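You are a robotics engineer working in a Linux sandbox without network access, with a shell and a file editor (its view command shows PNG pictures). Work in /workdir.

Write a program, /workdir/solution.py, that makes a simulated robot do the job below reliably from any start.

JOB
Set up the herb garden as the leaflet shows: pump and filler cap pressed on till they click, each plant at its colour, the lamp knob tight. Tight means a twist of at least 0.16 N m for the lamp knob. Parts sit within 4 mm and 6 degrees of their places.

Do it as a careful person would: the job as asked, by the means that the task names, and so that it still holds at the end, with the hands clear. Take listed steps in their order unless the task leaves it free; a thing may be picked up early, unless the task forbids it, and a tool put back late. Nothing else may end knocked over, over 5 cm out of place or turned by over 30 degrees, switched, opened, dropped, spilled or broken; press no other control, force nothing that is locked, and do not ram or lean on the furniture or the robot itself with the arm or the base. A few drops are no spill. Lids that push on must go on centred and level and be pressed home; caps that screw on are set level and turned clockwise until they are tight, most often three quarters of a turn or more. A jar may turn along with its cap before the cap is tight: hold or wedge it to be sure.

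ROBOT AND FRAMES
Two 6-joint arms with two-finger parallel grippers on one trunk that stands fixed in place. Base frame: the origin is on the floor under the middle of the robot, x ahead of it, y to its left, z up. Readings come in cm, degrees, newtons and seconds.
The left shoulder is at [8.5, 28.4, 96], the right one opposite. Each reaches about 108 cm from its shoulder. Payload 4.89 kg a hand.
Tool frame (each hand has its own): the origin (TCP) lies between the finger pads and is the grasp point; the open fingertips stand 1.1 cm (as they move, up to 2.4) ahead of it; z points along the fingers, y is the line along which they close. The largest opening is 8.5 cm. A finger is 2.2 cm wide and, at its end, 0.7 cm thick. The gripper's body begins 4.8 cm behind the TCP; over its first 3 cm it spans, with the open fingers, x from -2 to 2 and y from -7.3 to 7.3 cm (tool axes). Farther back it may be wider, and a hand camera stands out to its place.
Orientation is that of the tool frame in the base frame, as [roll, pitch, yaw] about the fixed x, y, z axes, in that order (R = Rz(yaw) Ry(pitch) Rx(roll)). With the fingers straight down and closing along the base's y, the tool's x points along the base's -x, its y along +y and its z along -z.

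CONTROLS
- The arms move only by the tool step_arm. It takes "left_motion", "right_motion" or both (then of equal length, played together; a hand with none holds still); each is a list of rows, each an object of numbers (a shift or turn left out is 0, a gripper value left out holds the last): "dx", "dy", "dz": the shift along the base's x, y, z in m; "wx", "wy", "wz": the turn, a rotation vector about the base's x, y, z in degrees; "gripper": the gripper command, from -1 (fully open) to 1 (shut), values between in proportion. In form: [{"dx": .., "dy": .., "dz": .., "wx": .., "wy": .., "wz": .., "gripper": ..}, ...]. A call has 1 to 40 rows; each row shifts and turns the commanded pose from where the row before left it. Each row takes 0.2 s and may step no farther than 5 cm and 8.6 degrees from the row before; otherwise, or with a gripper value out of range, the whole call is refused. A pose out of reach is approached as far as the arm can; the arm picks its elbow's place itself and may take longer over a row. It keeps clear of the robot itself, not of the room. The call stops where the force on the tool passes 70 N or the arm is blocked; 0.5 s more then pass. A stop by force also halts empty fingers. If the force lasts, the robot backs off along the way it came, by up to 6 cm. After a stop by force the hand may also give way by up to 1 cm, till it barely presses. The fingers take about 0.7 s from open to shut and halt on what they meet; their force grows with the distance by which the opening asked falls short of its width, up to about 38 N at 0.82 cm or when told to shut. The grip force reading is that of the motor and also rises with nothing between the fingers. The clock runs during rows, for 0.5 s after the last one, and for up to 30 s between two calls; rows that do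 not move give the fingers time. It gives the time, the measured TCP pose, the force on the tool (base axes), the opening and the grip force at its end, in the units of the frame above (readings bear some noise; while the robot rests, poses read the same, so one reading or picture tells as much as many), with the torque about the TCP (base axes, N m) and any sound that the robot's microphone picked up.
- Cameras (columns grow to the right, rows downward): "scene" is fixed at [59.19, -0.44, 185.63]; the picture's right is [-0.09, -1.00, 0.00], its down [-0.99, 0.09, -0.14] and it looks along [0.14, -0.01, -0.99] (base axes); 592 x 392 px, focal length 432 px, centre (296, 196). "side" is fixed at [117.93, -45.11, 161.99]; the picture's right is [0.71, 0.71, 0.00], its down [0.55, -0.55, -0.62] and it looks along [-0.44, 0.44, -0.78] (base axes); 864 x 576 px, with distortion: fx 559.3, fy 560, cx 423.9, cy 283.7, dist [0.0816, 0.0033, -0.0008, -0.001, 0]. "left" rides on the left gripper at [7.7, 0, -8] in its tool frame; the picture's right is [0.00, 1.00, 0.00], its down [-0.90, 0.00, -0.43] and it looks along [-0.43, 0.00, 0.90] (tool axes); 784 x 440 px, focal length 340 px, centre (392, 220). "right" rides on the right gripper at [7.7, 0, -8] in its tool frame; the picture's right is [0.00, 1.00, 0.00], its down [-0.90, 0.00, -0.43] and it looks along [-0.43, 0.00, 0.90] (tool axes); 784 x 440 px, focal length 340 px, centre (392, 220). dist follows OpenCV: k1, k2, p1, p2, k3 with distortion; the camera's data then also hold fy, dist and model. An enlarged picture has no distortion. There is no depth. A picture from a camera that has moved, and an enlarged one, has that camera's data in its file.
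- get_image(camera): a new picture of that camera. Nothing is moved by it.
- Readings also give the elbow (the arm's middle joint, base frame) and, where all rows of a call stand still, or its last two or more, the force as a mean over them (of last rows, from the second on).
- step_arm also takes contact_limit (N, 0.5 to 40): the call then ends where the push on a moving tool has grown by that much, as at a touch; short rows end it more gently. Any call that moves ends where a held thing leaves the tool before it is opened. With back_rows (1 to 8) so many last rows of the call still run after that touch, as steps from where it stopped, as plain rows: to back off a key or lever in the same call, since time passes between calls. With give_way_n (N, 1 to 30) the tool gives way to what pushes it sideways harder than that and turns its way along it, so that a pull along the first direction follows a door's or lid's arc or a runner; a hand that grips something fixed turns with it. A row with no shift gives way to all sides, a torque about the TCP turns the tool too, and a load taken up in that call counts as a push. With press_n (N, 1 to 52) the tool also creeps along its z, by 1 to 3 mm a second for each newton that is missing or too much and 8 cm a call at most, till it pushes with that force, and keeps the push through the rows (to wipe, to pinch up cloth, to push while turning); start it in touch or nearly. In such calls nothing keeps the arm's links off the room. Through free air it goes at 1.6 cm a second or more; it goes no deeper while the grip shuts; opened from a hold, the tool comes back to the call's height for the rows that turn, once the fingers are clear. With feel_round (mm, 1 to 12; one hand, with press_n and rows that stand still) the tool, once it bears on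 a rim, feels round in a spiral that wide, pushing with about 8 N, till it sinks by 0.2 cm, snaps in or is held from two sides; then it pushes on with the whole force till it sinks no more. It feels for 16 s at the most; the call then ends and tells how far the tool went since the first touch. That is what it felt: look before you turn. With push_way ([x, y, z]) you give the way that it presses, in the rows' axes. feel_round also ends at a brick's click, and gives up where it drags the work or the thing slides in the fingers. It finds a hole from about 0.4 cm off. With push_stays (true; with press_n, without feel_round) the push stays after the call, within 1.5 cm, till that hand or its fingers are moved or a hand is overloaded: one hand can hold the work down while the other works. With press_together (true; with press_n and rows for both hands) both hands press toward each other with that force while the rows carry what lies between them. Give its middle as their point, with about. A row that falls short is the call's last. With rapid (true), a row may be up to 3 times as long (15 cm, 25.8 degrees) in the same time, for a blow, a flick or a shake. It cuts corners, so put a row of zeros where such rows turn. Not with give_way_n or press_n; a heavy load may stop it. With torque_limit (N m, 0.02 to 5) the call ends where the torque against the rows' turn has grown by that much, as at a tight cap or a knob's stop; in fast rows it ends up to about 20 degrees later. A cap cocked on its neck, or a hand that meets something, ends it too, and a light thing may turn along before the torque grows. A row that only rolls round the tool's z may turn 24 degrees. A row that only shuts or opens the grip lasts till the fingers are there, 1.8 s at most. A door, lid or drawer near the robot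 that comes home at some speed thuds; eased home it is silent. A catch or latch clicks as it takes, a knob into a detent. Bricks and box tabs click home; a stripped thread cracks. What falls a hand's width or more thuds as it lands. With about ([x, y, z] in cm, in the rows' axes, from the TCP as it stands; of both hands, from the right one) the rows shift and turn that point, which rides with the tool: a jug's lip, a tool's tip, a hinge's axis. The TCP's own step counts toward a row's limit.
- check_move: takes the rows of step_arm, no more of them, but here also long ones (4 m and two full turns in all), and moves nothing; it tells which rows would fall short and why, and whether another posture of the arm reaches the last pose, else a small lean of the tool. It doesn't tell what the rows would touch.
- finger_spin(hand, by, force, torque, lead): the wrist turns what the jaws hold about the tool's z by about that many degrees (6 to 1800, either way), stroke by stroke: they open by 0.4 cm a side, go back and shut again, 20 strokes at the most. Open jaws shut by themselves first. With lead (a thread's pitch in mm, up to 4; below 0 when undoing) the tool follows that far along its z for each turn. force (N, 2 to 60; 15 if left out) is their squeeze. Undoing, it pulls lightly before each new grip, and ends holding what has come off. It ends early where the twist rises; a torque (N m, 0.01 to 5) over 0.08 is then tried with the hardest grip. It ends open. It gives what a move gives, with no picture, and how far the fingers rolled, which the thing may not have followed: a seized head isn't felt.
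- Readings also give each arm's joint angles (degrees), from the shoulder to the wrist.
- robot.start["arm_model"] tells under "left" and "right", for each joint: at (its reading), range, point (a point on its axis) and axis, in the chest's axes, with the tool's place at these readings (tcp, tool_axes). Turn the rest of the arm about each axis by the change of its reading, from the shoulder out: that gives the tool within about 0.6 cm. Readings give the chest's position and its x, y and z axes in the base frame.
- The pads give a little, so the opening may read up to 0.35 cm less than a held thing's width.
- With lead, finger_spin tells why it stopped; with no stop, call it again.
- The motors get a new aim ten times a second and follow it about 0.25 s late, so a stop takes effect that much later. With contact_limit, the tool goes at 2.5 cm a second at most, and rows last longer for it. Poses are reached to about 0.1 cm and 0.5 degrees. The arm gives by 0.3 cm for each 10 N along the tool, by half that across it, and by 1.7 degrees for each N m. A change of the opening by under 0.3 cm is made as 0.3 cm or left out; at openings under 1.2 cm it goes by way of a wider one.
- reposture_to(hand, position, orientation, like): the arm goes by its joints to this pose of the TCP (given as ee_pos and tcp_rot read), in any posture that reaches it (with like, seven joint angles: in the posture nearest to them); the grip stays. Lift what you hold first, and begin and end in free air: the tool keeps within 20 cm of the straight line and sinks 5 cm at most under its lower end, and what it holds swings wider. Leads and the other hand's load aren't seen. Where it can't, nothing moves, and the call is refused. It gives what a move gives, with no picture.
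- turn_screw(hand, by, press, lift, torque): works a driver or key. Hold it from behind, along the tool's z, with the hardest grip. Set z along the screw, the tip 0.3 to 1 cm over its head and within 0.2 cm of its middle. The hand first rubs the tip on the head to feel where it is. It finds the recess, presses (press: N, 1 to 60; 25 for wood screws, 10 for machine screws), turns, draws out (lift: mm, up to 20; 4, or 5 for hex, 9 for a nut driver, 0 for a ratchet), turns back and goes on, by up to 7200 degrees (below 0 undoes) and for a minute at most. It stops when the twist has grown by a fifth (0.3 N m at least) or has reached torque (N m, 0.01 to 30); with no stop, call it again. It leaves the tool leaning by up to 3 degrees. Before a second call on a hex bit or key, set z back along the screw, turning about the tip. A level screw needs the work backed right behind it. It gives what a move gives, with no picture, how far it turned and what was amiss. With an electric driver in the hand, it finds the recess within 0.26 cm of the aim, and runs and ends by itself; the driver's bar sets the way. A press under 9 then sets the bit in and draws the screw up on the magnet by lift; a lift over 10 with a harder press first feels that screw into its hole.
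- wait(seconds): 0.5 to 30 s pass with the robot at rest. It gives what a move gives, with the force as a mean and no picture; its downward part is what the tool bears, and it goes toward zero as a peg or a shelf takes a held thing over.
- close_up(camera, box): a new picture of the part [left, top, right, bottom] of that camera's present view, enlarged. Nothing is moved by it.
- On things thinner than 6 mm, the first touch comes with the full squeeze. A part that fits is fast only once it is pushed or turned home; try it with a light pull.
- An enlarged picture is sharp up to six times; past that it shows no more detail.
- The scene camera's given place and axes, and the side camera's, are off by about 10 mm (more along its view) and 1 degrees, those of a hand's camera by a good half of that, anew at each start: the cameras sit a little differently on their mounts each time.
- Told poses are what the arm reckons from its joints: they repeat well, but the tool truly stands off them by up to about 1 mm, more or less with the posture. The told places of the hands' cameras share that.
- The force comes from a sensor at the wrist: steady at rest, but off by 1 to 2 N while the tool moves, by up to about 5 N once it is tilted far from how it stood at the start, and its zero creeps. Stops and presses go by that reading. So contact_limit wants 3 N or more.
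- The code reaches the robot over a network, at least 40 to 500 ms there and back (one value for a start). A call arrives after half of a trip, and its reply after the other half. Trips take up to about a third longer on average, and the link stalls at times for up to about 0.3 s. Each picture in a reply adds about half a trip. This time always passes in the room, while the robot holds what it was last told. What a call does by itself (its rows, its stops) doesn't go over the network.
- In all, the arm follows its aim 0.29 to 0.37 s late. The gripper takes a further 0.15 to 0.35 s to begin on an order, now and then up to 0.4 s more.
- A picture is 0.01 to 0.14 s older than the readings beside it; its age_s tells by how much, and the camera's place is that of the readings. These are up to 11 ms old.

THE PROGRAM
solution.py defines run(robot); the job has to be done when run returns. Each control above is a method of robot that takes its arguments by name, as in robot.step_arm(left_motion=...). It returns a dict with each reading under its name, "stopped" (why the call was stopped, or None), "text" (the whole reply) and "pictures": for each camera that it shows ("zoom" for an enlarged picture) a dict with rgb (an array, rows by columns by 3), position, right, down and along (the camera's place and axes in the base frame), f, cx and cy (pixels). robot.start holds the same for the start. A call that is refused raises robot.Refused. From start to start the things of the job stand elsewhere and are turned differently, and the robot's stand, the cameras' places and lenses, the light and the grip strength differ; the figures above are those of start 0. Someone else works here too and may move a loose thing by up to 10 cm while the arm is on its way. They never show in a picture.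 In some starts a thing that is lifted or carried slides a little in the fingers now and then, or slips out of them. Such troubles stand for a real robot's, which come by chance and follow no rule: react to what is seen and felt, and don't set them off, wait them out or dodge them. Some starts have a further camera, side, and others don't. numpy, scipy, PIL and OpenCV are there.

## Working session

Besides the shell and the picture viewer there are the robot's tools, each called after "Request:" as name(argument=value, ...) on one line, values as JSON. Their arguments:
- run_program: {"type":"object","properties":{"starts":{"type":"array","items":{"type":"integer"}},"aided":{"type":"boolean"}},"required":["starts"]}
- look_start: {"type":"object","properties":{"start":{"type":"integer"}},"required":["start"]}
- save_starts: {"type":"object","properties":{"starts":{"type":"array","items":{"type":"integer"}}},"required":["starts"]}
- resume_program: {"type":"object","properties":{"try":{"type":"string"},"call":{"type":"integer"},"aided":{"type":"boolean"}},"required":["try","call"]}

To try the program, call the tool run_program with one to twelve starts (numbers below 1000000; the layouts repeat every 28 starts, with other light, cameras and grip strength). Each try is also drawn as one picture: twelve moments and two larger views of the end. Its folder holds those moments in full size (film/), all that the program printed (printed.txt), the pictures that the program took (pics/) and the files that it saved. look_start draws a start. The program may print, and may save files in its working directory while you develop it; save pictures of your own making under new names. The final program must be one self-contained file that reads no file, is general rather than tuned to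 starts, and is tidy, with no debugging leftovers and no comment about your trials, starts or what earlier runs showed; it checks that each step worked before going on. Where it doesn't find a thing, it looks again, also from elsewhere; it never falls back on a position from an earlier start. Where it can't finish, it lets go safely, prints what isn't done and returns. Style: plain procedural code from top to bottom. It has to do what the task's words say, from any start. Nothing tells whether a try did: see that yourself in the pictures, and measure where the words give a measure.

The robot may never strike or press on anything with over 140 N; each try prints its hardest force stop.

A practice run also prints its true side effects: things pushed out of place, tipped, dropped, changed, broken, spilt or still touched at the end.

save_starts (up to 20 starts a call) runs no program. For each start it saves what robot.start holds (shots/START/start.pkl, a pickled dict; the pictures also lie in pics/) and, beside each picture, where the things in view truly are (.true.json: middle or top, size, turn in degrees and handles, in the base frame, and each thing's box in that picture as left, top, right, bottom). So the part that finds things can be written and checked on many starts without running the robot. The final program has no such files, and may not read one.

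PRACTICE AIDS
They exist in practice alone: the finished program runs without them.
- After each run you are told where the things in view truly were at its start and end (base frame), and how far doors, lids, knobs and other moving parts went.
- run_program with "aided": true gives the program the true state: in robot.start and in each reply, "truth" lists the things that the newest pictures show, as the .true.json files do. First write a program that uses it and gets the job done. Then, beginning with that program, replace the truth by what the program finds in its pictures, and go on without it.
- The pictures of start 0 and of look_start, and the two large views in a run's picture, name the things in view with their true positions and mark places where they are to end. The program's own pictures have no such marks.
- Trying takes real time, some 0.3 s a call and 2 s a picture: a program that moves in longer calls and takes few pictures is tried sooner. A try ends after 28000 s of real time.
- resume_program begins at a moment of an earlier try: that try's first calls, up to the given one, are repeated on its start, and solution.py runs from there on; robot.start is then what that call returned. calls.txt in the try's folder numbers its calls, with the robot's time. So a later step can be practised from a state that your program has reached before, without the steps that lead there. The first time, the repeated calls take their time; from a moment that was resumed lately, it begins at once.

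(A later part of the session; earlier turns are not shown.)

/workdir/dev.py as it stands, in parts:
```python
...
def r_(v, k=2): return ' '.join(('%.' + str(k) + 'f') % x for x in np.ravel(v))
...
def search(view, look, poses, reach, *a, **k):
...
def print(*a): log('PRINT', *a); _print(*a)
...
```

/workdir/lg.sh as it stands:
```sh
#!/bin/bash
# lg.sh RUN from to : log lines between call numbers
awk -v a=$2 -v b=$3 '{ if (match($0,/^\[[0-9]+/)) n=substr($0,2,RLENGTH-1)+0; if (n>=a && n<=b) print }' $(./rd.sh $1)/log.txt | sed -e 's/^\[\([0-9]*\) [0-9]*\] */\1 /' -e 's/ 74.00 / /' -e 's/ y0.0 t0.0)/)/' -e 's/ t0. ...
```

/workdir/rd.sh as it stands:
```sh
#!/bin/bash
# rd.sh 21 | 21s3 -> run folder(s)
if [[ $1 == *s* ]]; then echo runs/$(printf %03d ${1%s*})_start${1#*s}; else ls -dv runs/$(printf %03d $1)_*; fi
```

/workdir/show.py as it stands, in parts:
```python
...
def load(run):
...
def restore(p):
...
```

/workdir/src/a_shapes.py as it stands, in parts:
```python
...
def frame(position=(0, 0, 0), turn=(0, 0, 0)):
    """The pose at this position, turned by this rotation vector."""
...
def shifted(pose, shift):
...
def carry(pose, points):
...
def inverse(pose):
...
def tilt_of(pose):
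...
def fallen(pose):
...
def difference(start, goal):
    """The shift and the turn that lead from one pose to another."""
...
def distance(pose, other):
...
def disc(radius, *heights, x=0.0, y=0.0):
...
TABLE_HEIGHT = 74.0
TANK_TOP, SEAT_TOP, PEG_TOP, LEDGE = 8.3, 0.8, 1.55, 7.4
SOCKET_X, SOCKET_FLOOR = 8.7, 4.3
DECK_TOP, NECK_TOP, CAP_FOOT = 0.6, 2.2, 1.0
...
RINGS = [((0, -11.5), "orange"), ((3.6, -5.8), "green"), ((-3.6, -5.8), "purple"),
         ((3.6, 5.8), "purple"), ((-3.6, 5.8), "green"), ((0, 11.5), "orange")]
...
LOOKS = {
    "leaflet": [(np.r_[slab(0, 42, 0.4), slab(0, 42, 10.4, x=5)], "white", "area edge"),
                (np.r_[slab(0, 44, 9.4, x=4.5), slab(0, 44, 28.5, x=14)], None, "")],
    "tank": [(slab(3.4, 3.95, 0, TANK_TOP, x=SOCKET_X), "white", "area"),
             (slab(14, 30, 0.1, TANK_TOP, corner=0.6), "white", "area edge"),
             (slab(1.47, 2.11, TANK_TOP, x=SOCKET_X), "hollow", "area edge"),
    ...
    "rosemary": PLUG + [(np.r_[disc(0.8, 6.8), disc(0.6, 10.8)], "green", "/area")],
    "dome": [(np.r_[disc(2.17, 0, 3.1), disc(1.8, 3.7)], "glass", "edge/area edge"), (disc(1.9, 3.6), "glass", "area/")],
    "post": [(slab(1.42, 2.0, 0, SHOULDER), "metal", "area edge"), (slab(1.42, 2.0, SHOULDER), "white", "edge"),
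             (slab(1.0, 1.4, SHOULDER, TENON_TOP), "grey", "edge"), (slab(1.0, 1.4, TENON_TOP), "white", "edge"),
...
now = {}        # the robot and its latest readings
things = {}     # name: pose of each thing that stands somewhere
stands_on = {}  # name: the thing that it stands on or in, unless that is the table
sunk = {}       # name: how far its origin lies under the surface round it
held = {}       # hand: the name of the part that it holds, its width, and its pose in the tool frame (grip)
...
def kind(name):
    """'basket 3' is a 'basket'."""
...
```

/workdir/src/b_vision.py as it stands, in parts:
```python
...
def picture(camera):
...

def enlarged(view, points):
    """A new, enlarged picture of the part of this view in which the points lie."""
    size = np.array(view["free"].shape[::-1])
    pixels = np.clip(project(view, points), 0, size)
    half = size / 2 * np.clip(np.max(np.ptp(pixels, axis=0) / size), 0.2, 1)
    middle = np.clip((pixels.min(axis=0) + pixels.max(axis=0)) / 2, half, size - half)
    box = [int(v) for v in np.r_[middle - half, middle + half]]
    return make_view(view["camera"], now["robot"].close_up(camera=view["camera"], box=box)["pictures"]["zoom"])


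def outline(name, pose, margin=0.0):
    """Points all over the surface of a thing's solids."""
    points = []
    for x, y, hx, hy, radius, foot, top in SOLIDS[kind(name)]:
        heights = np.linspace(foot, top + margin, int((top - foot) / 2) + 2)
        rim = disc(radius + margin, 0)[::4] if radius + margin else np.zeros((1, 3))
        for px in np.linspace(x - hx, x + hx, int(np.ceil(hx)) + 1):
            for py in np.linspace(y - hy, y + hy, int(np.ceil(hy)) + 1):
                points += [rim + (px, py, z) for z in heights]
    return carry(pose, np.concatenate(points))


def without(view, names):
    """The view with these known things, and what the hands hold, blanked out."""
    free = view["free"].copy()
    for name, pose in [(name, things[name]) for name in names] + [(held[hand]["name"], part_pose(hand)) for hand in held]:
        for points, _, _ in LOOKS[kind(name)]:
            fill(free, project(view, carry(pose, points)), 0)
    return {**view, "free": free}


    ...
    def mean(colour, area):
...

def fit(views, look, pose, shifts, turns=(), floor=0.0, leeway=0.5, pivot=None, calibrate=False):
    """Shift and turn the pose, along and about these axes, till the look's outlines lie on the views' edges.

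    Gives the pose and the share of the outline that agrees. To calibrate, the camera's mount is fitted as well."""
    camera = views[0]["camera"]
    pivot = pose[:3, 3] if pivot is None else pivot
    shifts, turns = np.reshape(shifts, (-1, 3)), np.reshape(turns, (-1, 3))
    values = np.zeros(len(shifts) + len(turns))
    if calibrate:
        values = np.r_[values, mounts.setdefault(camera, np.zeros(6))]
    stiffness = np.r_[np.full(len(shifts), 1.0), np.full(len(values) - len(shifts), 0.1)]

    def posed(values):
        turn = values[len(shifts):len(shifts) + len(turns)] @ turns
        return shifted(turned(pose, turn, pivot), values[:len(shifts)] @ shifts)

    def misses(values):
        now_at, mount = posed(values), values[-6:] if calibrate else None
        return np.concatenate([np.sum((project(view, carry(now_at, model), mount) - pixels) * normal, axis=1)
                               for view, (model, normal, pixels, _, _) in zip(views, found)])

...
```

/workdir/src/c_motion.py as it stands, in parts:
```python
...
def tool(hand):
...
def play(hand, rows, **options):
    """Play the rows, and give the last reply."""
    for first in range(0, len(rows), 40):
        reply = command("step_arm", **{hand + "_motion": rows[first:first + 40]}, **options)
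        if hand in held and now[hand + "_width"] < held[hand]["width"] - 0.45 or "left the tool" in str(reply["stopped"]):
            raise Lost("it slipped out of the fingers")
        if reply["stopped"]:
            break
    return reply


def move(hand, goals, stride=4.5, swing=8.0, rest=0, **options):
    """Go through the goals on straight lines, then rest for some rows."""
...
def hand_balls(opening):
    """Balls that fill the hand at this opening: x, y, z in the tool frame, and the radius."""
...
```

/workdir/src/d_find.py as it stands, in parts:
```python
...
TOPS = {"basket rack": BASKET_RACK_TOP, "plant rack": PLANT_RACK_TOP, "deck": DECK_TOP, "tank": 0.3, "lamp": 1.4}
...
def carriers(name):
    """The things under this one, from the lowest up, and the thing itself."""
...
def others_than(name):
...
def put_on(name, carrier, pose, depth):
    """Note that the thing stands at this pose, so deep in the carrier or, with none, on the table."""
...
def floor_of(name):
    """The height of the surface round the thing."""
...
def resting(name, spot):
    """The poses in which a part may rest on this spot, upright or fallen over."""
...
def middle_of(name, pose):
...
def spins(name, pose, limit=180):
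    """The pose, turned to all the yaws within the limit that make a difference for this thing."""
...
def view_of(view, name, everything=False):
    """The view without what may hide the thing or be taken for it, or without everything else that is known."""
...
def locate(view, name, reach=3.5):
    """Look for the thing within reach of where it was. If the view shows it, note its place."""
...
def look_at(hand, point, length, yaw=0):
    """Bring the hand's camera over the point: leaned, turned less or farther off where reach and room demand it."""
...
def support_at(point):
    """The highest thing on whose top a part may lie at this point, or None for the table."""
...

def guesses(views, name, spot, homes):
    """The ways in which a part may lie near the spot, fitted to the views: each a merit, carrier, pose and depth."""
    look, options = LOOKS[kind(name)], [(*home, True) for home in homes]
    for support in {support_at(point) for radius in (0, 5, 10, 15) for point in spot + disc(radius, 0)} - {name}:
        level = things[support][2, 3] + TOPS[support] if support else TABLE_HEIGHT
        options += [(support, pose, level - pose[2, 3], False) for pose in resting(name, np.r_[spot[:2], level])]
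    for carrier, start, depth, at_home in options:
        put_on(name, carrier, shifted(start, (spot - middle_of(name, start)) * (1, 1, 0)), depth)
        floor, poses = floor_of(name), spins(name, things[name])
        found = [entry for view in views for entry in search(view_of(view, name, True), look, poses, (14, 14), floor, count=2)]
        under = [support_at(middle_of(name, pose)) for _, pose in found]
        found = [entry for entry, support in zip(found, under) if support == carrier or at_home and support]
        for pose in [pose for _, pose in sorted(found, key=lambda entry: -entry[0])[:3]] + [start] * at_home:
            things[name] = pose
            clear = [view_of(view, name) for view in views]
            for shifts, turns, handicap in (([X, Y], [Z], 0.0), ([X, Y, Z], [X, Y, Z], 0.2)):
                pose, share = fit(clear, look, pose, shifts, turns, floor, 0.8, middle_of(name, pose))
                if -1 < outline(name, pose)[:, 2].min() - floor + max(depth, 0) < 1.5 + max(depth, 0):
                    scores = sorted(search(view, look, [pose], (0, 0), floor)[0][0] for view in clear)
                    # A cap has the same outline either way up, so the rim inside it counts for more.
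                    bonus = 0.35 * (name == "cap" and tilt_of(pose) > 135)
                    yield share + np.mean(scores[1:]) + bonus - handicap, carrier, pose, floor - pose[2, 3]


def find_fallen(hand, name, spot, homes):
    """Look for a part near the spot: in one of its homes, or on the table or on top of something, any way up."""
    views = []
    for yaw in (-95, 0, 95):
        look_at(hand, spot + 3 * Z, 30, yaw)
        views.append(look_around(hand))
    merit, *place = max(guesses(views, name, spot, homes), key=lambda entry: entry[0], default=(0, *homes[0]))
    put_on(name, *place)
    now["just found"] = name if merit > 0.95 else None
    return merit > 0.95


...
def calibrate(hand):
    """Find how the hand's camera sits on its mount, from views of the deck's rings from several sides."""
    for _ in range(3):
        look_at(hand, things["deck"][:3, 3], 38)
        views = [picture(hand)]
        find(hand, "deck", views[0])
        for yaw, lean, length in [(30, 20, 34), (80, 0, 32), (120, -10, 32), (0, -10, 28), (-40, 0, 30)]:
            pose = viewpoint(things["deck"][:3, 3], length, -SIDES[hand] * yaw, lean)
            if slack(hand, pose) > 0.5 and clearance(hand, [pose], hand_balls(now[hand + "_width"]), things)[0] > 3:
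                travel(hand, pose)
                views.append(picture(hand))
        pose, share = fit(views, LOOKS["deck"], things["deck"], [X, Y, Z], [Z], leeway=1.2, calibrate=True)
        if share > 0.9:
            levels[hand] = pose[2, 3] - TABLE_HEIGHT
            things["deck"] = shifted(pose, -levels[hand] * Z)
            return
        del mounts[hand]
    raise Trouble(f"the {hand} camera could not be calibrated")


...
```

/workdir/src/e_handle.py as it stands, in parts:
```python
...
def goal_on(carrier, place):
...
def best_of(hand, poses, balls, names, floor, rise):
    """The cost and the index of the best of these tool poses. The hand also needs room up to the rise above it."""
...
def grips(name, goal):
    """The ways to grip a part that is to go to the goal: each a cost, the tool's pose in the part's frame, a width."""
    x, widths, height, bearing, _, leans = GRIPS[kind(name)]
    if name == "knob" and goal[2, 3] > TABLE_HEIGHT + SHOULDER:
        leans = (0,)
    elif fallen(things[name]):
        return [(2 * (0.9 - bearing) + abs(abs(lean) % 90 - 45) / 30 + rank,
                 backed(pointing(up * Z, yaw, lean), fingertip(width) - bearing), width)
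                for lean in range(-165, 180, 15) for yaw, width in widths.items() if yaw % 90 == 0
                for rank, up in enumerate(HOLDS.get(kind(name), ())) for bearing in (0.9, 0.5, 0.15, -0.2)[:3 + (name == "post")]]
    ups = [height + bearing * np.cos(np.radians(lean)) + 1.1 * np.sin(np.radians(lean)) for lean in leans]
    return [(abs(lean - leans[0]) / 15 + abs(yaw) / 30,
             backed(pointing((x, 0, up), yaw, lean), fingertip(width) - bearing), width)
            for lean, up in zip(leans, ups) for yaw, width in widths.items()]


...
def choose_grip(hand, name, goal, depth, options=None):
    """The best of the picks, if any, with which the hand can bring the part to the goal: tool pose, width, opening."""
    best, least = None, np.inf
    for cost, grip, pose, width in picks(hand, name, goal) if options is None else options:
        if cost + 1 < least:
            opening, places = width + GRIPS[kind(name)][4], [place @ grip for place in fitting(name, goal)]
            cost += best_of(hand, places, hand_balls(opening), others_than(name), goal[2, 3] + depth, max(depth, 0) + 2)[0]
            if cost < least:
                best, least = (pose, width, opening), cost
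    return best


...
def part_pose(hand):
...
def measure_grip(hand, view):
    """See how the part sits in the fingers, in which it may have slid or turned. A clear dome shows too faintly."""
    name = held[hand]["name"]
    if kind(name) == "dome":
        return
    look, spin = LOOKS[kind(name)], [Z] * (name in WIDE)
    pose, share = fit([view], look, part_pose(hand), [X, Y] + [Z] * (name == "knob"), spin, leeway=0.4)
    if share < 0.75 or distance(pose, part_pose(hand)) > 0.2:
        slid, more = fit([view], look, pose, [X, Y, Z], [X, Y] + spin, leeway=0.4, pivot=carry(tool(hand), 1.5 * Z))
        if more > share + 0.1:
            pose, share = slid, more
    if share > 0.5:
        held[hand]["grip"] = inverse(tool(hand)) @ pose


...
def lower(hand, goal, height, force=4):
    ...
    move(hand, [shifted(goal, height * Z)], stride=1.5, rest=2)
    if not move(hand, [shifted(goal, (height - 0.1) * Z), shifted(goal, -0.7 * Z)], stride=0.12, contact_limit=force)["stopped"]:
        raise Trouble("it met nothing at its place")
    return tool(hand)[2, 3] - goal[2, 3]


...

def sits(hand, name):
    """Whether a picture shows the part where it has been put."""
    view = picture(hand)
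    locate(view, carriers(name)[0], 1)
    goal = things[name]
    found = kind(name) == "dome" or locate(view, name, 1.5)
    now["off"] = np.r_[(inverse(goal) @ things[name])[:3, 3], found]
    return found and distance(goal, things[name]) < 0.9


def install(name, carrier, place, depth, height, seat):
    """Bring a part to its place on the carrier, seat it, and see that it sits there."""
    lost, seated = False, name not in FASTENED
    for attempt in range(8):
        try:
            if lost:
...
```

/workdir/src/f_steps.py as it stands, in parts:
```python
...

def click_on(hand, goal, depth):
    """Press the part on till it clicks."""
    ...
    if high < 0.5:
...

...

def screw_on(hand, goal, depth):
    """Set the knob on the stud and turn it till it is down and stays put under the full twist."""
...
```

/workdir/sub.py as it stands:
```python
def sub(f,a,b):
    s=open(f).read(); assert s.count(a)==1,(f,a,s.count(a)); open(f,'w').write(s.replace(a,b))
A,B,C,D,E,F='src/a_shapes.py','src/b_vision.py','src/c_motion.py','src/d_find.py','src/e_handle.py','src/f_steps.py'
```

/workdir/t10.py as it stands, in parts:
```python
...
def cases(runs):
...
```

View /workdir/runs/032_start9/film.png

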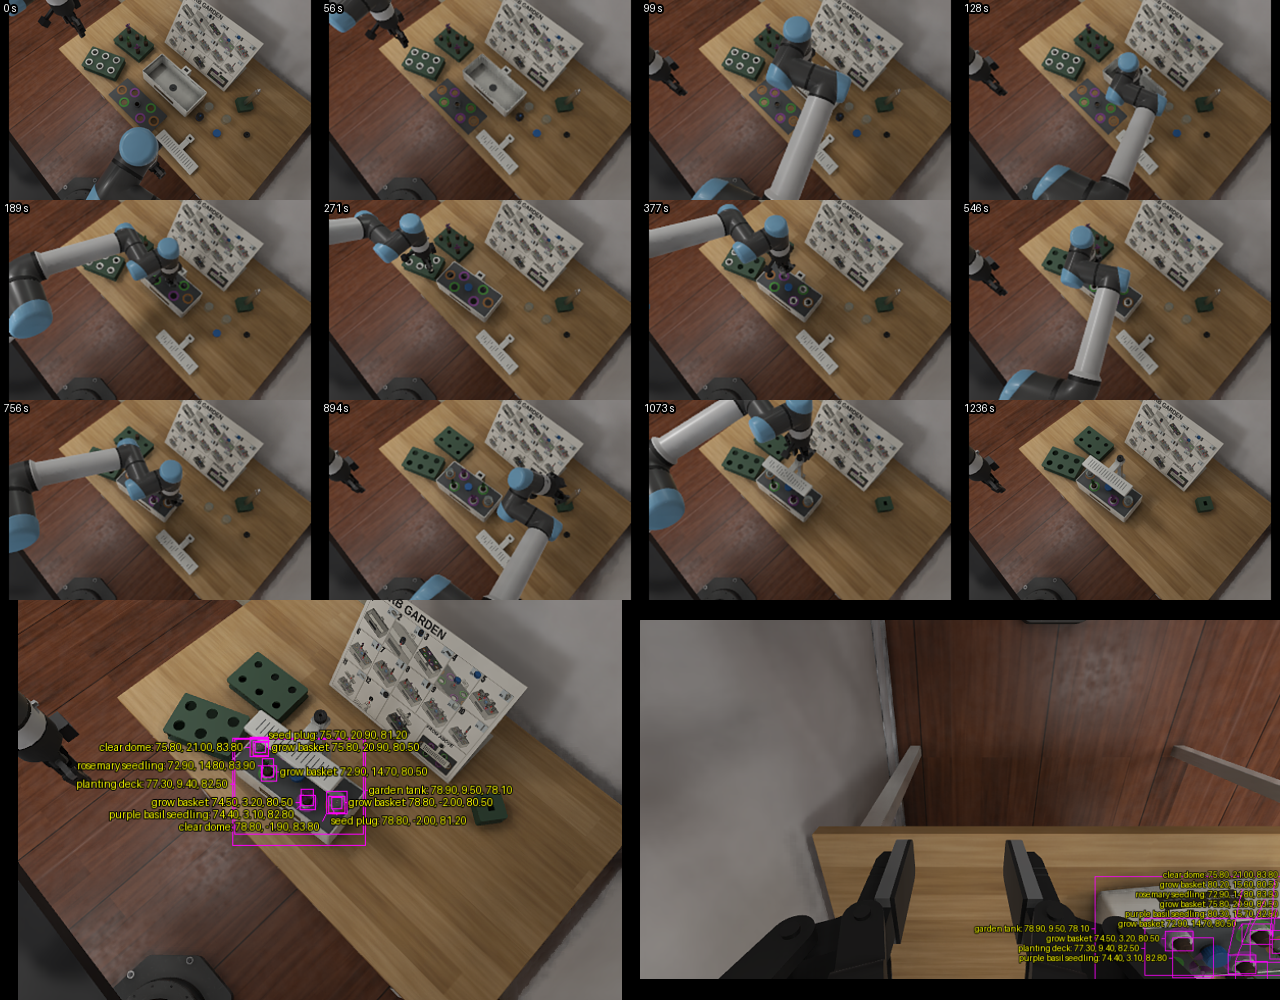

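```bash
cd /workdir && cat show.py | head -40; ls runs/032_start3/pics | head; ls runs/032_start3/pics | wc -l; ./lg.sh 32s4 70 77 150 | cut -c1-150; ./lg.sh 32s4 96 104 150
```

```text
"""show.py RUN id id ... [cols=3] [scale=.8] [crop=l,t,r,b] [plain=1] -> v/a.png"""
import sys,glob,pickle
exec(''.join(open(f).read() for f in sorted(glob.glob('src/*.py'))))
from mont import montage
_c={}
def load(run):
    if run not in _c: _c[run]={p['id']:p for p in pickle.load(open(__import__('subprocess').getoutput('./rd.sh '+str(run))+'/views.pkl','rb'))}
    return _c[run]
def restore(p):
    for k,v in pickle.loads(p['state']).items(): globals()[k].clear(); globals()[k].update(v)
    now.update(p['now']); v=make_view(p['camera'],{**p['shown'],'rgb':cv2.imdecode(p['jpg'],1)}); return v
def overlay(view,items,k=1,mask=True):
    im=np.clip((np.maximum(view['rgb'][:,:,::-1],0)/255)**.8*290,0,255).astype(np.uint8).copy()
    if mask: im[view['free']==0]=im[view['free']==0]//2+np.array([50,0,0],np.uint8)
    im=cv2.resize(im,None,fx=k,fy=k,interpolation=cv2.INTER_CUBIC)
    for look,pose,floor in items:
        for pts,c,use in pieces(LOOKS[look] if isinstance(look,str) else look,pose,floor):
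            if use: cv2.polylines(im,[np.round(cv2.convexHull((np.clip(project(view,carry(pose,pts))+.5,-3000,3000)*k-.5).astype(np.float32))*16).astype(np.int32)],True,(0,0,255),1,cv2.LINE_AA,4)
    return im
if __name__=='__main__':
    o=dict(a.split('=') for a in sys.argv[2:] if '=' in a); ids=[a for a in sys.argv[2:] if '=' not in a]; ims=[]
    k=int(o.get('k',1))
    for i in ids:
        run,j=i.split(':') if ':' in i else (sys.argv[1],i)
        p=load(run)[min(load(run),key=lambda k:abs(k-int(j)))]; v=restore(p); im=overlay(v,[] if 'plain' in o else [d for d in p['drawn'] if d[0] in LOOKS],k,'plain' not in o)
        if 'crop' in o: l,t,r,b=[int(x)*k for x in o['crop'].split(',')]; im=im[t:b,l:r]
        ims.append(im)
    montage(ims,o.get('out','v/a.png'),int(o.get('cols',3)),float(o.get('scale',.7)),ids)
000_left.json
000_left.png
000_right.json
000_right.png
000_scene.json
000_scene.png
000_side.json
000_side.png
006_scene.json
006_scene.png
202
70 TRUTH planting deck [91.4, 3.7, 85.4] -85.0 tilt 0
70 fit deck  (91.38 3.84 84.22 y4.4 t0.1) q1.00 d 0.01 0.16 0.00
70 grip 0.22 0.00 3.38 part (91.38 3.84 84.22 y4.4 t0.1)
71 . 3 l 91.00 3.70 86.47 y-10.6 l8.2 F 0.3 -0.5 -1.7 M 0.10 0.09 0.04 w 2.89  
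72 . 20 l 91.12 3.67 85.83 y-10.2 l8.0 F -0.1 -0.3 0.1 M -0.13 0.08 -0.04 w 2.89 {'contact_limit': 4} STOP 10 (left) as much as was asked; the command
72 lower: high by 0.89
73 . 10 l 90.97 3.78 84.85 y-10.1 l7.6 F -0.4 0.0 1.8 M -0.09 0.13 0.03 w 2.89 {'press_n': 9, 'feel_round': 4} the left tool went since the first touc
74 . 1 l 90.97 3.79 84.98 y-10.2 l7.6 F 0.3 -0.4 -2.4 M 0.09 0.05 0.01 w 2.89  
75 . 1 l 90.98 3.77 85.06 y-10.2 l7.6 F -0.3 -0.1 -0.4 M 0.04 -0.03 0.02 w 4.45  
76 . 8 l 89.96 4.11 93.02 y-10.2 l7.6 F 0.2 -0.7 -0.2 M 0.11 0.05 -0.02 w 4.45  
77 TRUTH planting deck [91.2, 3.6, 82.5] -85.0 tilt 0
77 fit tank  (91.24 3.70 y4.6) q0.79 d -0.06 0.03 0.00
77 SEARCH tank reach 1 s0.20 (91.31 3.67 y4.5)
77 fit tank  (91.24 3.70 y4.6) q0.79 d -0.06 0.03 0.00
77 fit deck  (91.22 3.74 81.40 y4.6) q1.00 d -0.03 0.04 0.00
77 INSTALLED deck -0.02 0.04 0.00 1.00
77 ===== deck call 77 t 193.6
96 . 17 r 72.50 -0.41 88.52 y-0.4 l0.3 F 0.4 0.0 0.1 M 0.00 0.04 0.00 w 3.65  
97 fit cap  (72.41 -0.42 85.91 y-0.4 t0.4) q0.94 d -0.06 0.01 0.00
97 grip 0.08 0.01 2.57 part (72.41 -0.42 85.91 y-0.4 t0.4)
97 fit deck  (72.54 -0.42 81.40 y-0.1) q1.00 d 0.04 -0.06 0.00
98 . 4 r 72.57 -0.43 87.00 y-0.4 l0.4 F 0.9 0.1 0.5 M -0.01 0.14 -0.01 w 3.65  
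99 . 23 r 72.66 -0.41 86.11 y0.1 l0.4 F -0.2 -0.6 0.8 M 0.06 0.03 0.00 w 3.65 {'contact_limit': 6} STOP 12 (right) as much as was asked; the commanded
99 lower: high by 1.10
100 . 10 r 72.73 -0.39 84.28 y1.0 l0.7 F -1.7 -0.5 3.6 M 0.04 0.08 0.03 w 3.61 {'press_n': 38, 'feel_round': 4} the right tool went since the first to
101 . 4 r 72.72 -0.39 85.17 y0.9 l0.7 F 0.3 -0.2 -2.1 M 0.02 0.04 -0.02 w 3.61  
102 . 1 r 72.74 -0.38 85.20 y0.9 l0.7 F 0.4 0.0 -0.2 M -0.01 0.05 -0.02 w 5.02  
103 . 9 r 72.64 -0.41 93.19 y0.9 l0.7 F 0.9 0.5 -0.4 M -0.09 0.12 -0.02 w 5.02  
104 fit deck  (72.71 -0.37 81.40 y-0.1) q1.00 d 0.17 0.06 0.00
104 fit cap  (72.75 -0.35 82.40 y-0.1) q0.96 d 0.04 0.01 0.00
104 INSTALLED cap 0.04 0.01 0.00 1.00
104 ===== cap call 104 t 263.7
104 ===== 5 call 104 t 263.7
```

```bash
cd /workdir && cat > e1.py <<'EOF'
from sub import *
sub(E,'''        slid, more = fit([view], look, pose, [X, Y, Z], [X, Y] + spin, leeway=0.4, pivot=carry(tool(hand), 1.5 * Z))
        if more > share + 0.1:
            pose, share = slid, more
''','''        for shifts in ([X, Y], [X, Y, Z]):
            slid, more = fit([view], look, pose, shifts, [X, Y] + spin, leeway=0.4, pivot=carry(tool(hand), 1.5 * Z))
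            if more > share + 0.1 and (name == "knob" or slid[2, 3] < part_pose(hand)[2, 3] + 0.3):
                pose, share = slid, more
''')
EOF
python3 e1.py
cat > t14.py <<'EOF'
import sys
exec(open('show.py').read().split("if __name__")[0])
for run in sys.argv[1:]:
    for i,p in load(run).items():
        st=pickle.loads(p['state'])
        if st['held'] and p['camera'] in st['held']:
            v=restore(p); h=p['camera']; n=held[h]['name']
            if kind(n)=='dome': continue
            before=part_pose(h); measure_grip(h,v); after=part_pose(h)
            d,t=difference(before,after)
            if np.abs(d).max()>.25 or np.linalg.norm(t)>2: print(run,i,n,np.round(d,2),np.round(t,1))
EOF
python3 t14.py 32s3 32s9 32s4 32s1
```

```text
32s3 193 basil 1 [ 0.42 -0.07  0.06] [ 0.4 -4.5  0. ]
32s3 207 basil 2 [0.31 0.39 0.12] [ 3.8 -6.2  0. ]
32s3 222 rosemary 1 [ 0.32 -0.1   0.03] [-1.5 -2.8 -0. ]
32s3 238 rosemary 1 [0.44 0.01 0.05] [-0.3 -4.2  0. ]
32s3 254 rosemary 1 [0.39 0.2  0.04] [ 2.  -2.7 -0. ]
32s3 380 knob [-0.31  0.06  0.07] [0. 0. 0.]
32s3 386 knob [-0.25  0.1   0.05] [-0.  0. -0.]
32s9 70 deck [ 0.    0.11 -0.4 ] [0.  0.  0.2]
32s9 232 basil 1 [ 0.32 -0.31  0.07] [-3.1 -4.2  0. ]
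32s9 275 rosemary 2 [0.27 0.03 0.01] [ 0.7 -2.2  0. ]
32s9 304 seed plug 2 [0.17 0.04 0.01] [ 0.3 -2.7 -0. ]
32s4 197 basil 1 [ 0.54 -0.46  0.05] [-5.1 -8.3  0.2]
32s4 256 seed plug 1 [0.13 0.07 0.  ] [ 0.7 -2.  -0. ]
32s4 355 knob [-0.45  0.12  0.  ] [-0.  0.  0.]
32s4 358 knob [-0.23  0.1  -0.2 ] [-0.6 -4.2  0. ]
32s4 361 knob [-0.38  0.12  0.05] [-0. -0. -0.]
32s1 209 basil 1 [ 0.33 -0.54  0.16] [-5.4 -7.  -0. ]
32s1 223 basil 2 [0.28 0.06 0.1 ] [ 0.8 -2.3  0. ]
32s1 238 rosemary 1 [0.29 0.11 0.01] [ 1.  -1.8  0. ]
32s1 253 rosemary 2 [ 0.28 -0.02 -0.  ] [ 0. -0.  0.]
32s1 371 knob [-0.37  0.09 -0.04] [ 0. -0. -0.]
```

```bash
cd /workdir && cat > lint.py <<'EOF'
import ast,glob,re,collections
src=''.join(open(f).read() for f in sorted(glob.glob('src/*.py')))
t=ast.parse(src)
loads=collections.Counter(n.id for n in ast.walk(t) if isinstance(n,ast.Name) and isinstance(n.ctx,ast.Load))
top=set()
for n in t.body:
    if isinstance(n,(ast.FunctionDef,ast.ClassDef)): top.add(n.name)
    elif isinstance(n,ast.Assign): top|={m.id for x in n.targets for m in ast.walk(x) if isinstance(m,ast.Name)}
    elif isinstance(n,(ast.Import,ast.ImportFrom)): top|={a.asname or a.name for a in n.names}
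print('unused top',[x for x in top if not loads[x]])
import builtins
for f in t.body:
    if isinstance(f,ast.FunctionDef):
        st={n.id for n in ast.walk(f) if isinstance(n,ast.Name) and isinstance(n.ctx,ast.Store)}|{a.arg for n in ast.walk(f) if isinstance(n,ast.arguments) for a in n.args+([n.vararg] if n.vararg else [])+([n.kwarg] if n.kwarg else [])}|{n.name for n in ast.walk(f) if isinstance(n,(ast.ExceptHandler,ast.FunctionDef)) and n is not f}
        ld={n.id for n in ast.walk(f) if isinstance(n,ast.Name) and isinstance(n.ctx,ast.Load)}
        u=st-ld-{'_',None}; d=ld-st-top-set(dir(builtins)); sh=st&top
        if u or d or sh: print(f.name,'unused',u,'undefined',d,'shadows',sh)
for f in sorted(glob.glob('src/*.py')):
    for i,l in enumerate(open(f),1):
        if len(l.rstrip('\n'))>120: print(f,i,len(l)-1,l.strip()[:60])
EOF
python3 lint.py
```

```text
unused top ['PEG_TOP', 'run', 'enlarged']
disc unused set() undefined {'x', 'y'} shadows set()
slab unused set() undefined {'x', 'y', 'corner'} shadows set()
fit unused set() undefined set() shadows {'calibrate'}
click_on unused {'depth'} undefined set() shadows set()
screw_on unused {'depth'} undefined set() shadows set()
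src/a_shapes.py 159 121 "dome": [(np.r_[disc(2.17, 0, 3.1), disc(1.8, 3.7)], "glass"
src/b_vision.py 79 122 for name, pose in [(name, things[name]) for name in names] +
src/c_motion.py 63 122 if hand in held and now[hand + "_width"] < held[hand]["width
src/d_find.py 179 127 found = [entry for view in views for entry in search(view_of
src/e_handle.py 63 130 for rank, up in enumerate(HOLDS.get(kind(name), ())) for bea
src/e_handle.py 88 123 cost += best_of(hand, places, hand_balls(opening), others_th
src/e_handle.py 203 129 if not move(hand, [shifted(goal, (height - 0.1) * Z), shifte
```

```bash
cd /workdir && grep -H MOVED runs/0[12][0-9]_*/log.txt runs/03*/log.txt 2>/dev/null | cut -c6-110 | head -30; ls runs | tr '\n' ' '
cat > t15.py <<'EOF'
import sys
exec(open('show.py').read().split("if __name__")[0])
for run in sys.argv[1:]:
    L=load(run); ids=sorted(L)
    for i in ids:
        p=L[i]; st=pickle.loads(p['state'])
        for n in ('dome 1','dome 2'):
            if st['stands_on'].get(n)=='deck' and p['camera']!='scene':
                prev=pickle.loads(L[ids[ids.index(i)-1]]['state'])
                if prev['stands_on'].get(n)=='deck': continue
                v=restore(p); locate(v,'deck',1); g=things[n]
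                pose,sh=fit([view_of(v,n)],LOOKS['dome'],g,[X,Y],[],floor_of(n),0.3)
                print(run,i,n,'share %.2f'%sh,np.round(pose[:3,3]-g[:3,3],2))
        if any(kind(n)=='seed plug' and kind(c)=='basket' and pickle.loads(L[ids[ids.index(i)-1]]['state'])['stands_on'].get(n)!=c for n,c in st['stands_on'].items()):
            v=restore(p); locate(v,'deck',1)
            n=max(n for n,c in stands_on.items() if kind(n)=='seed plug' and kind(c)=='basket')
            g=goal_on('deck',frame((*RINGS[0 if n[-1]=='1' else 5][0],DECK_TOP)))
            pose,sh=fit([v],LOOKS['dome'],g,[X,Y],[],g[2,3],0.3)
            print(run,i,'   no dome: share %.2f'%sh,np.round(pose[:3,3]-g[:3,3],2))
EOF
python3 t15.py 32s3 32s9 32s4 32s1
```

```text
023_start0/log.txt:[84 124] MOVED deck 87.4 3.8 -> 72.2 0.0
023_start0/log.txt:[274 330] MOVED dome 1 90.4 -17.9 -> 84.5 -20.9
023_start10/log.txt:[84 126] MOVED deck 88.0 1.7 -> 72.9 -1.2
023_start6/log.txt:[84 133] MOVED deck 88.3 2.3 -> 73.6 -2.6
023_start7/log.txt:[95 130] MOVED deck 89.2 2.7 -> 70.9 1.6
023_start8/log.txt:[82 120] MOVED deck 89.7 4.8 -> 71.7 0.1
023_start8/log.txt:[284 360] MOVED dome 2 90.9 -18.2 -> 82.7 -19.3
023_start9/log.txt:[84 126] MOVED deck 88.1 3.4 -> 77.2 9.2
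023_start9/log.txt:[97 138] MOVED cap 86.3 -27.3 -> 79.4 -30.4
023_start9/log.txt:[310 374] MOVED dome 2 92.9 -16.1 -> 98.0 -22.7
027_start11/log.txt:[460 635] MOVED rosemary 1 92.3 12.9 -> 80.9 25.9
027_start11/log.txt:[460 636] MOVED rosemary 1 80.9 25.9 -> 67.6 24.7
027_start11/log.txt:[485 688] MOVED basil 2 79.8 23.8 -> 92.9 12.8
027_start11/log.txt:[485 689] MOVED rosemary 1 76.5 22.1 -> 89.6 11.0
027_start11/log.txt:[497 705] MOVED rosemary 1 89.6 11.0 -> 92.3 12.6
027_start11/log.txt:[511 727] MOVED rosemary 1 92.3 12.6 -> 91.1 10.7
027_start11/log.txt:[544 811] MOVED rosemary 1 79.6 26.0 -> 78.8 6.8
028_start6/log.txt:[340 427] MOVED dome 2 78.6 -2.6 -> 80.6 -2.9
030_start13/log.txt:[52 89] MOVED pump 79.9 -19.7 -> 73.4 -12.8
002_start0 003_start0 004_start0 005_start0 006_start0 007_start0 008_start0 009_start0 010_start0 011_start0 012_start0 013_start1 014_start1 015_start1 016_start1 017_start1 018_start1 019_start1 020_start1 021_start2 021_start3 021_start4 021_start5 022_start3 023_start0 023_start10 023_start6 023_start7 023_start8 023_start9 024_start1 024_start11 024_start12 025_start11 026_start11 027_start11 028_start6 029_start6 030_start1 030_start12 030_start13 031_start13 032_start1 032_start3 032_start4 032_start9 32s3 288    no dome: share 0.31 [ 0.28 -0.24  0.  ]
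32s3 302    no dome: share 0.19 [ 0.36 -0.18  0.  ]
32s3 317 dome 1 share 0.56 [ 0.05 -0.01  0.  ]
32s3 330 dome 2 share 0.58 [-0.02 -0.02  0.  ]
32s9 296    no dome: share 0.16 [0.3  0.28 0.  ]
32s9 311    no dome: share 0.22 [ 0.27 -0.18  0.  ]
32s9 326 dome 1 share 0.78 [0.14 0.06 0.  ]
32s9 341 dome 2 share 0.69 [0.   0.18 0.  ]
32s4 262    no dome: share 0.21 [0.37 0.19 0.  ]
32s4 276    no dome: share 0.12 [-0.05 -0.06  0.  ]
32s4 291 dome 1 share 0.66 [0.05 0.05 0.  ]
32s4 304 dome 2 share 0.63 [0.03 0.07 0.  ]
32s1 273    no dome: share 0.22 [ 0.35 -0.23  0.  ]
32s1 287    no dome: share 0.27 [ 0.3  -0.22  0.  ]
32s1 302 dome 1 share 0.64 [ 0.02 -0.    0.  ]
32s1 315 dome 2 share 0.53 [ 0.21 -0.12  0.  ]
```

```bash
cd /workdir && python3 t15.py 23s0 23s6 23s7 23s8 23s9 23s10 21s2 21s5 22s3 2>&1 | tail -40
```

```text
23s0 256    no dome: share 0.24 [ 0.28 -0.25  0.  ]
23s0 270    no dome: share 0.22 [0.15 0.45 0.  ]
23s0 287 dome 1 share 0.63 [ 0.03 -0.01  0.  ]
23s0 300 dome 2 share 0.55 [0.12 0.01 0.  ]
23s6 256    no dome: share 0.24 [-0.37 -0.17  0.  ]
23s6 270    no dome: share 0.29 [-0.4   0.06  0.  ]
23s6 285 dome 1 share 0.64 [0.16 0.01 0.  ]
23s6 298 dome 2 share 0.55 [-0.04  0.06  0.  ]
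23s7 268    no dome: share 0.22 [ 0.41 -0.19  0.  ]
23s7 282    no dome: share 0.21 [0.25 0.34 0.  ]
23s7 297 dome 1 share 0.47 [0.09 0.03 0.  ]
23s7 310 dome 2 share 0.47 [ 0.02 -0.02  0.  ]
23s8 253    no dome: share 0.27 [ 0.38 -0.21  0.  ]
23s8 267    no dome: share 0.27 [ 0.34 -0.2   0.  ]
23s8 282 dome 1 share 0.56 [0.04 0.07 0.  ]
23s8 297 dome 2 share 0.56 [ 0.14 -0.06  0.  ]
23s9 266    no dome: share 0.16 [0.42 0.25 0.  ]
23s9 280    no dome: share 0.22 [0.21 0.33 0.  ]
23s9 297 dome 1 share 0.55 [-0.1   0.09  0.  ]
23s10 257    no dome: share 0.28 [ 0.29 -0.26  0.  ]
23s10 271    no dome: share 0.20 [ 0.15 -0.02  0.  ]
23s10 286 dome 1 share 0.63 [0.05 0.01 0.  ]
23s10 299 dome 2 share 0.70 [-0.01 -0.04  0.  ]
21s2 253    no dome: share 0.27 [ 0.3  -0.07  0.  ]
21s2 267    no dome: share 0.20 [0.22 0.37 0.  ]
21s2 284 dome 1 share 0.60 [0.09 0.01 0.  ]
21s2 297 dome 2 share 0.63 [ 0.12 -0.04  0.  ]
21s5 253    no dome: share 0.10 [ 0.05 -0.02  0.  ]
21s5 267    no dome: share 0.13 [ 0.04 -0.1   0.  ]
21s5 282 dome 1 share 0.64 [0.16 0.01 0.  ]
21s5 295 dome 2 share 0.59 [0.16 0.03 0.  ]
```

```bash
cd /workdir && cp -r src src_bak5 && cat > e2.py <<'EOF'
from sub import *
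sub(A,'TANK_TOP, SEAT_TOP, PEG_TOP, LEDGE = 8.3, 0.8, 1.55, 7.4','TANK_TOP, SEAT_TOP, LEDGE = 8.3, 0.8, 7.4')
sub(A,'''"glass", "edge/area edge"), (disc(1.9''','''"glass", "edge/area edge"),
             (disc(1.9''')
s=open(B).read(); i=s.index('def enlarged'); j=s.index('def outline'); open(B,'w').write(s[:i]+s[j:])
sub(B,'''    free = view["free"].copy()
    for name, pose in [(name, things[name]) for name in names] + [(held[hand]["name"], part_pose(hand)) for hand in held]:
''','''    free, in_hand = view["free"].copy(), [(held[hand]["name"], part_pose(hand)) for hand in held]
    for name, pose in [(name, things[name]) for name in names] + in_hand:
''')
sub(B,'pivot=None, calibrate=False):','pivot=None, with_mount=False):')
sub(B,'''Gives the pose and the share of the outline that agrees. To calibrate, the camera's mount is fitted as well."""''','''Gives the pose and the share of the outline that agrees. The camera's mount can be fitted along with it."""''')
sub(B,'''    if calibrate:
        values = np.r_''','''    if with_mount:
        values = np.r_''')
sub(B,'values[-6:] if calibrate else None','values[-6:] if with_mount else None')
sub(B,'''        if calibrate:
            mounts''','''        if with_mount:
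            mounts''')
sub(D,'calibrate=True','with_mount=True')
sub(C,'''        if hand in held and now[hand + "_width"] < held[hand]["width"] - 0.45 or "left the tool" in str(reply["stopped"]):
''','''        shut = hand in held and now[hand + "_width"] < held[hand]["width"] - 0.45
        if shut or "left the tool" in str(reply["stopped"]):
''')
s=open(D).read(); i=s.index('def guesses'); j=s.index('def find_fallen')
open(D,'w').write(s[:i]+'''def refined(views, name, pose):
    """The pose fitted to the views, first as it rests and then freely, each time with how well it then agrees."""
    look, floor, buried = LOOKS[kind(name)], floor_of(name), max(sunk[name], 0)
    things[name] = pose
    views = [view_of(view, name) for view in views]
    for shifts, turns, handicap in (([X, Y], [Z], 0.0), ([X, Y, Z], [X, Y, Z], 0.2)):
        pose, share = fit(views, look, pose, shifts, turns, floor, 0.8, middle_of(name, pose))
        if -1 < outline(name, pose)[:, 2].min() - floor + buried < 1.5 + buried:
            scores = sorted(search(view, look, [pose], (0, 0), floor)[0][0] for view in views)
            # A cap has the same outline either way up, so the rim inside it counts for more.
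            bonus = 0.35 * (name == "cap" and tilt_of(pose) > 135)
            yield share + np.mean(scores[1:]) + bonus - handicap, pose


def guesses(views, name, spot, homes):
    """The ways in which a part may lie near the spot, fitted to the views: each a merit, carrier, pose and depth."""
    look, options = LOOKS[kind(name)], [(*home, True) for home in homes]
    for support in {support_at(point) for radius in (0, 5, 10, 15) for point in spot + disc(radius, 0)} - {name}:
        level = things[support][2, 3] + TOPS[support] if support else TABLE_HEIGHT
        options += [(support, pose, level - pose[2, 3], False) for pose in resting(name, np.r_[spot[:2], level])]
    for carrier, start, depth, at_home in options:
        put_on(name, carrier, shifted(start, (spot - middle_of(name, start)) * (1, 1, 0)), depth)
        floor, poses = floor_of(name), spins(name, things[name])
        found = [entry for view in views
                 for entry in search(view_of(view, name, True), look, poses, (14, 14), floor, count=2)]
        under = [support_at(middle_of(name, pose)) for _, pose in found]
        found = [entry for entry, support in zip(found, under) if support == carrier or at_home and support]
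        for rough in [pose for _, pose in sorted(found, key=lambda entry: -entry[0])[:3]] + [start] * at_home:
            yield from ((merit, carrier, pose, floor - pose[2, 3]) for merit, pose in refined(views, name, rough))


'''+s[j:])
sub(E,'''    elif fallen(things[name]):
        return [(2''','''    elif fallen(things[name]):
        bearings = (0.9, 0.5, 0.15, -0.2) if name == "post" else (0.9, 0.5, 0.15)
        return [(2''')
sub(E,'''for bearing in (0.9, 0.5, 0.15, -0.2)[:3 + (name == "post")]]''','for bearing in bearings]')
sub(E,'''            cost += best_of(hand, places, hand_balls(opening), others_than(name), goal[2, 3] + depth, max(depth, 0) + 2)[0]
''','''            balls, floor = hand_balls(opening), goal[2, 3] + depth
            cost += best_of(hand, places, balls, others_than(name), floor, max(depth, 0) + 2)[0]
''')
sub(E,'''    if not move(hand, [shifted(goal, (height - 0.1) * Z), shifted(goal, -0.7 * Z)], stride=0.12, contact_limit=force)["stopped"]:
''','''    way = [shifted(goal, (height - 0.1) * Z), shifted(goal, -0.7 * Z)]
    if not move(hand, way, stride=0.12, contact_limit=force)["stopped"]:
''')
s=open(E).read(); i=s.index('def sits'); j=s.index('def install')
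open(E,'w').write(s[:i]+'''def sits(hand, name):
    """Whether the part is seen where it has been put. A clear dome shows faintly, and may need more than one look."""
    for yaw in (40, -40, 0):
        view = picture(hand)
        locate(view, carriers(name)[0], 1)
        goal = things[name]
        if kind(name) != "dome":
            return locate(view, name, 1.5) and distance(goal, things[name]) < 0.9
        if fit([view_of(view, name)], LOOKS["dome"], goal, [X, Y], floor=floor_of(name), leeway=0.3)[1] > 0.35:
            return True
        look_at(hand, goal[:3, 3], 22, yaw)
    return False


'''+s[j:])
sub(F,'def click_on(hand, goal, depth):','def click_on(hand, goal, _):')
sub(F,'def screw_on(hand, goal, depth):','def screw_on(hand, goal, _):')
EOF
python3 e2.py && python3 lint.py; grep -n "calibrate=" *.py | head; sed -n 1,30p t13.py
```

```text
unused top ['run']
disc unused set() undefined {'y', 'x'} shadows set()
slab unused set() undefined {'y', 'corner', 'x'} shadows set()
e2.py:11:sub(B,'pivot=None, calibrate=False):','pivot=None, with_mount=False):')
e2.py:20:sub(D,'calibrate=True','with_mount=True')
sol_dev23.py:431:def fit(views, look, pose, shifts, turns=(), floor=0.0, leeway=0.5, pivot=None, calibrate=False):
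sol_dev23.py:793:        pose, share = fit(views, LOOKS["deck"], things["deck"], [X, Y, Z], [Z], leeway=1.2, calibrate=True)
solution.py:444:def fit(views, look, pose, shifts, turns=(), floor=0.0, leeway=0.5, pivot=None, calibrate=False):
solution.py:904:        pose, share = fit(views, LOOKS["deck"], things["deck"], [X, Y, Z], [Z], leeway=1.2, calibrate=True)
t1.py:18:    p,q=fit(vs,LOOKS['deck'],p,[X,Y,Z],[Z],leeway=1.0,calibrate=True); print(q,p[:3,3],yaw_of(p),mounts,time.time()-t)
t3.py:8:    p,q=fit(vs,LOOKS['deck'],upright([69.6,4.7,74],2),[X,Y,Z],[Z],leeway=1.0,calibrate=True); print(cam,idx,q,p[:3,3],mounts[cam])
t6.py:14:p,q=fit(vs,LOOKS['deck'],upright([69.5,5.2,74],2),[X,Y,Z],[Z],leeway=1.2,calibrate=True); print(p[:3,3],yaw_of(p),q,mounts['right'])
exec(open('show.py').read().split("if __name__")[0])
import subprocess
for arg in sys.argv[1:]:
    run,idx=arg.split(':'); c=[pickle.loads(x) for x in pickle.load(open(subprocess.getoutput('./rd.sh '+run)+'/cases.pkl','rb'))]; c=next(x for x in c if x['ids'][-1]==int(idx))
    views=[restore(load(run)[i]) for i in c['ids']]
    for k,v in c['state'].items(): globals()[k].clear(); globals()[k].update(v)
    r=sorted(guesses(views,c['name'],c['spot'],c['homes']),key=lambda e:-e[0]); seen=set()
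    print(arg,c['name'],end=': ')
    for m,car,p,d in r:
        k=round(tilt_of(p)/90)
        if k not in seen: seen.add(k); print('%.2f'%m,car,np.round(middle_of(c['name'],p),1),'t%.0f'%tilt_of(p),end=' | ')
    print()
```

```bash
cd /workdir && cat >> dev.py <<'EOF'

_sits = sits
def sits(hand, name):
    g = things[name]; r = _sits(hand, name)
    now['off'] = np.r_[(inverse(g) @ things[name])[:3, 3], r]
    return r
EOF
python3 - <<'EOF'
import pickle,glob
for f in sorted(glob.glob('/workdir/runs/032*/cases.pkl')):
    print(f,[pickle.loads(x)['ids'][-1] for x in pickle.load(open(f,'rb'))])
EOF
python3 t13.py 32s9:195; python3 build.py dev
```

```text
/workdir/runs/032_start1/cases.pkl [118]
/workdir/runs/032_start3/cases.pkl []
/workdir/runs/032_start4/cases.pkl []
/workdir/runs/032_start9/cases.pkl [195]
32s9:195 basket 6: 1.41 deck [73.1 20.2 83.4] t76 | 0.90 deck [85.5 10.6 80.8] t0 | 0.72 deck [72.5 20.  84. ] t180 | 
```

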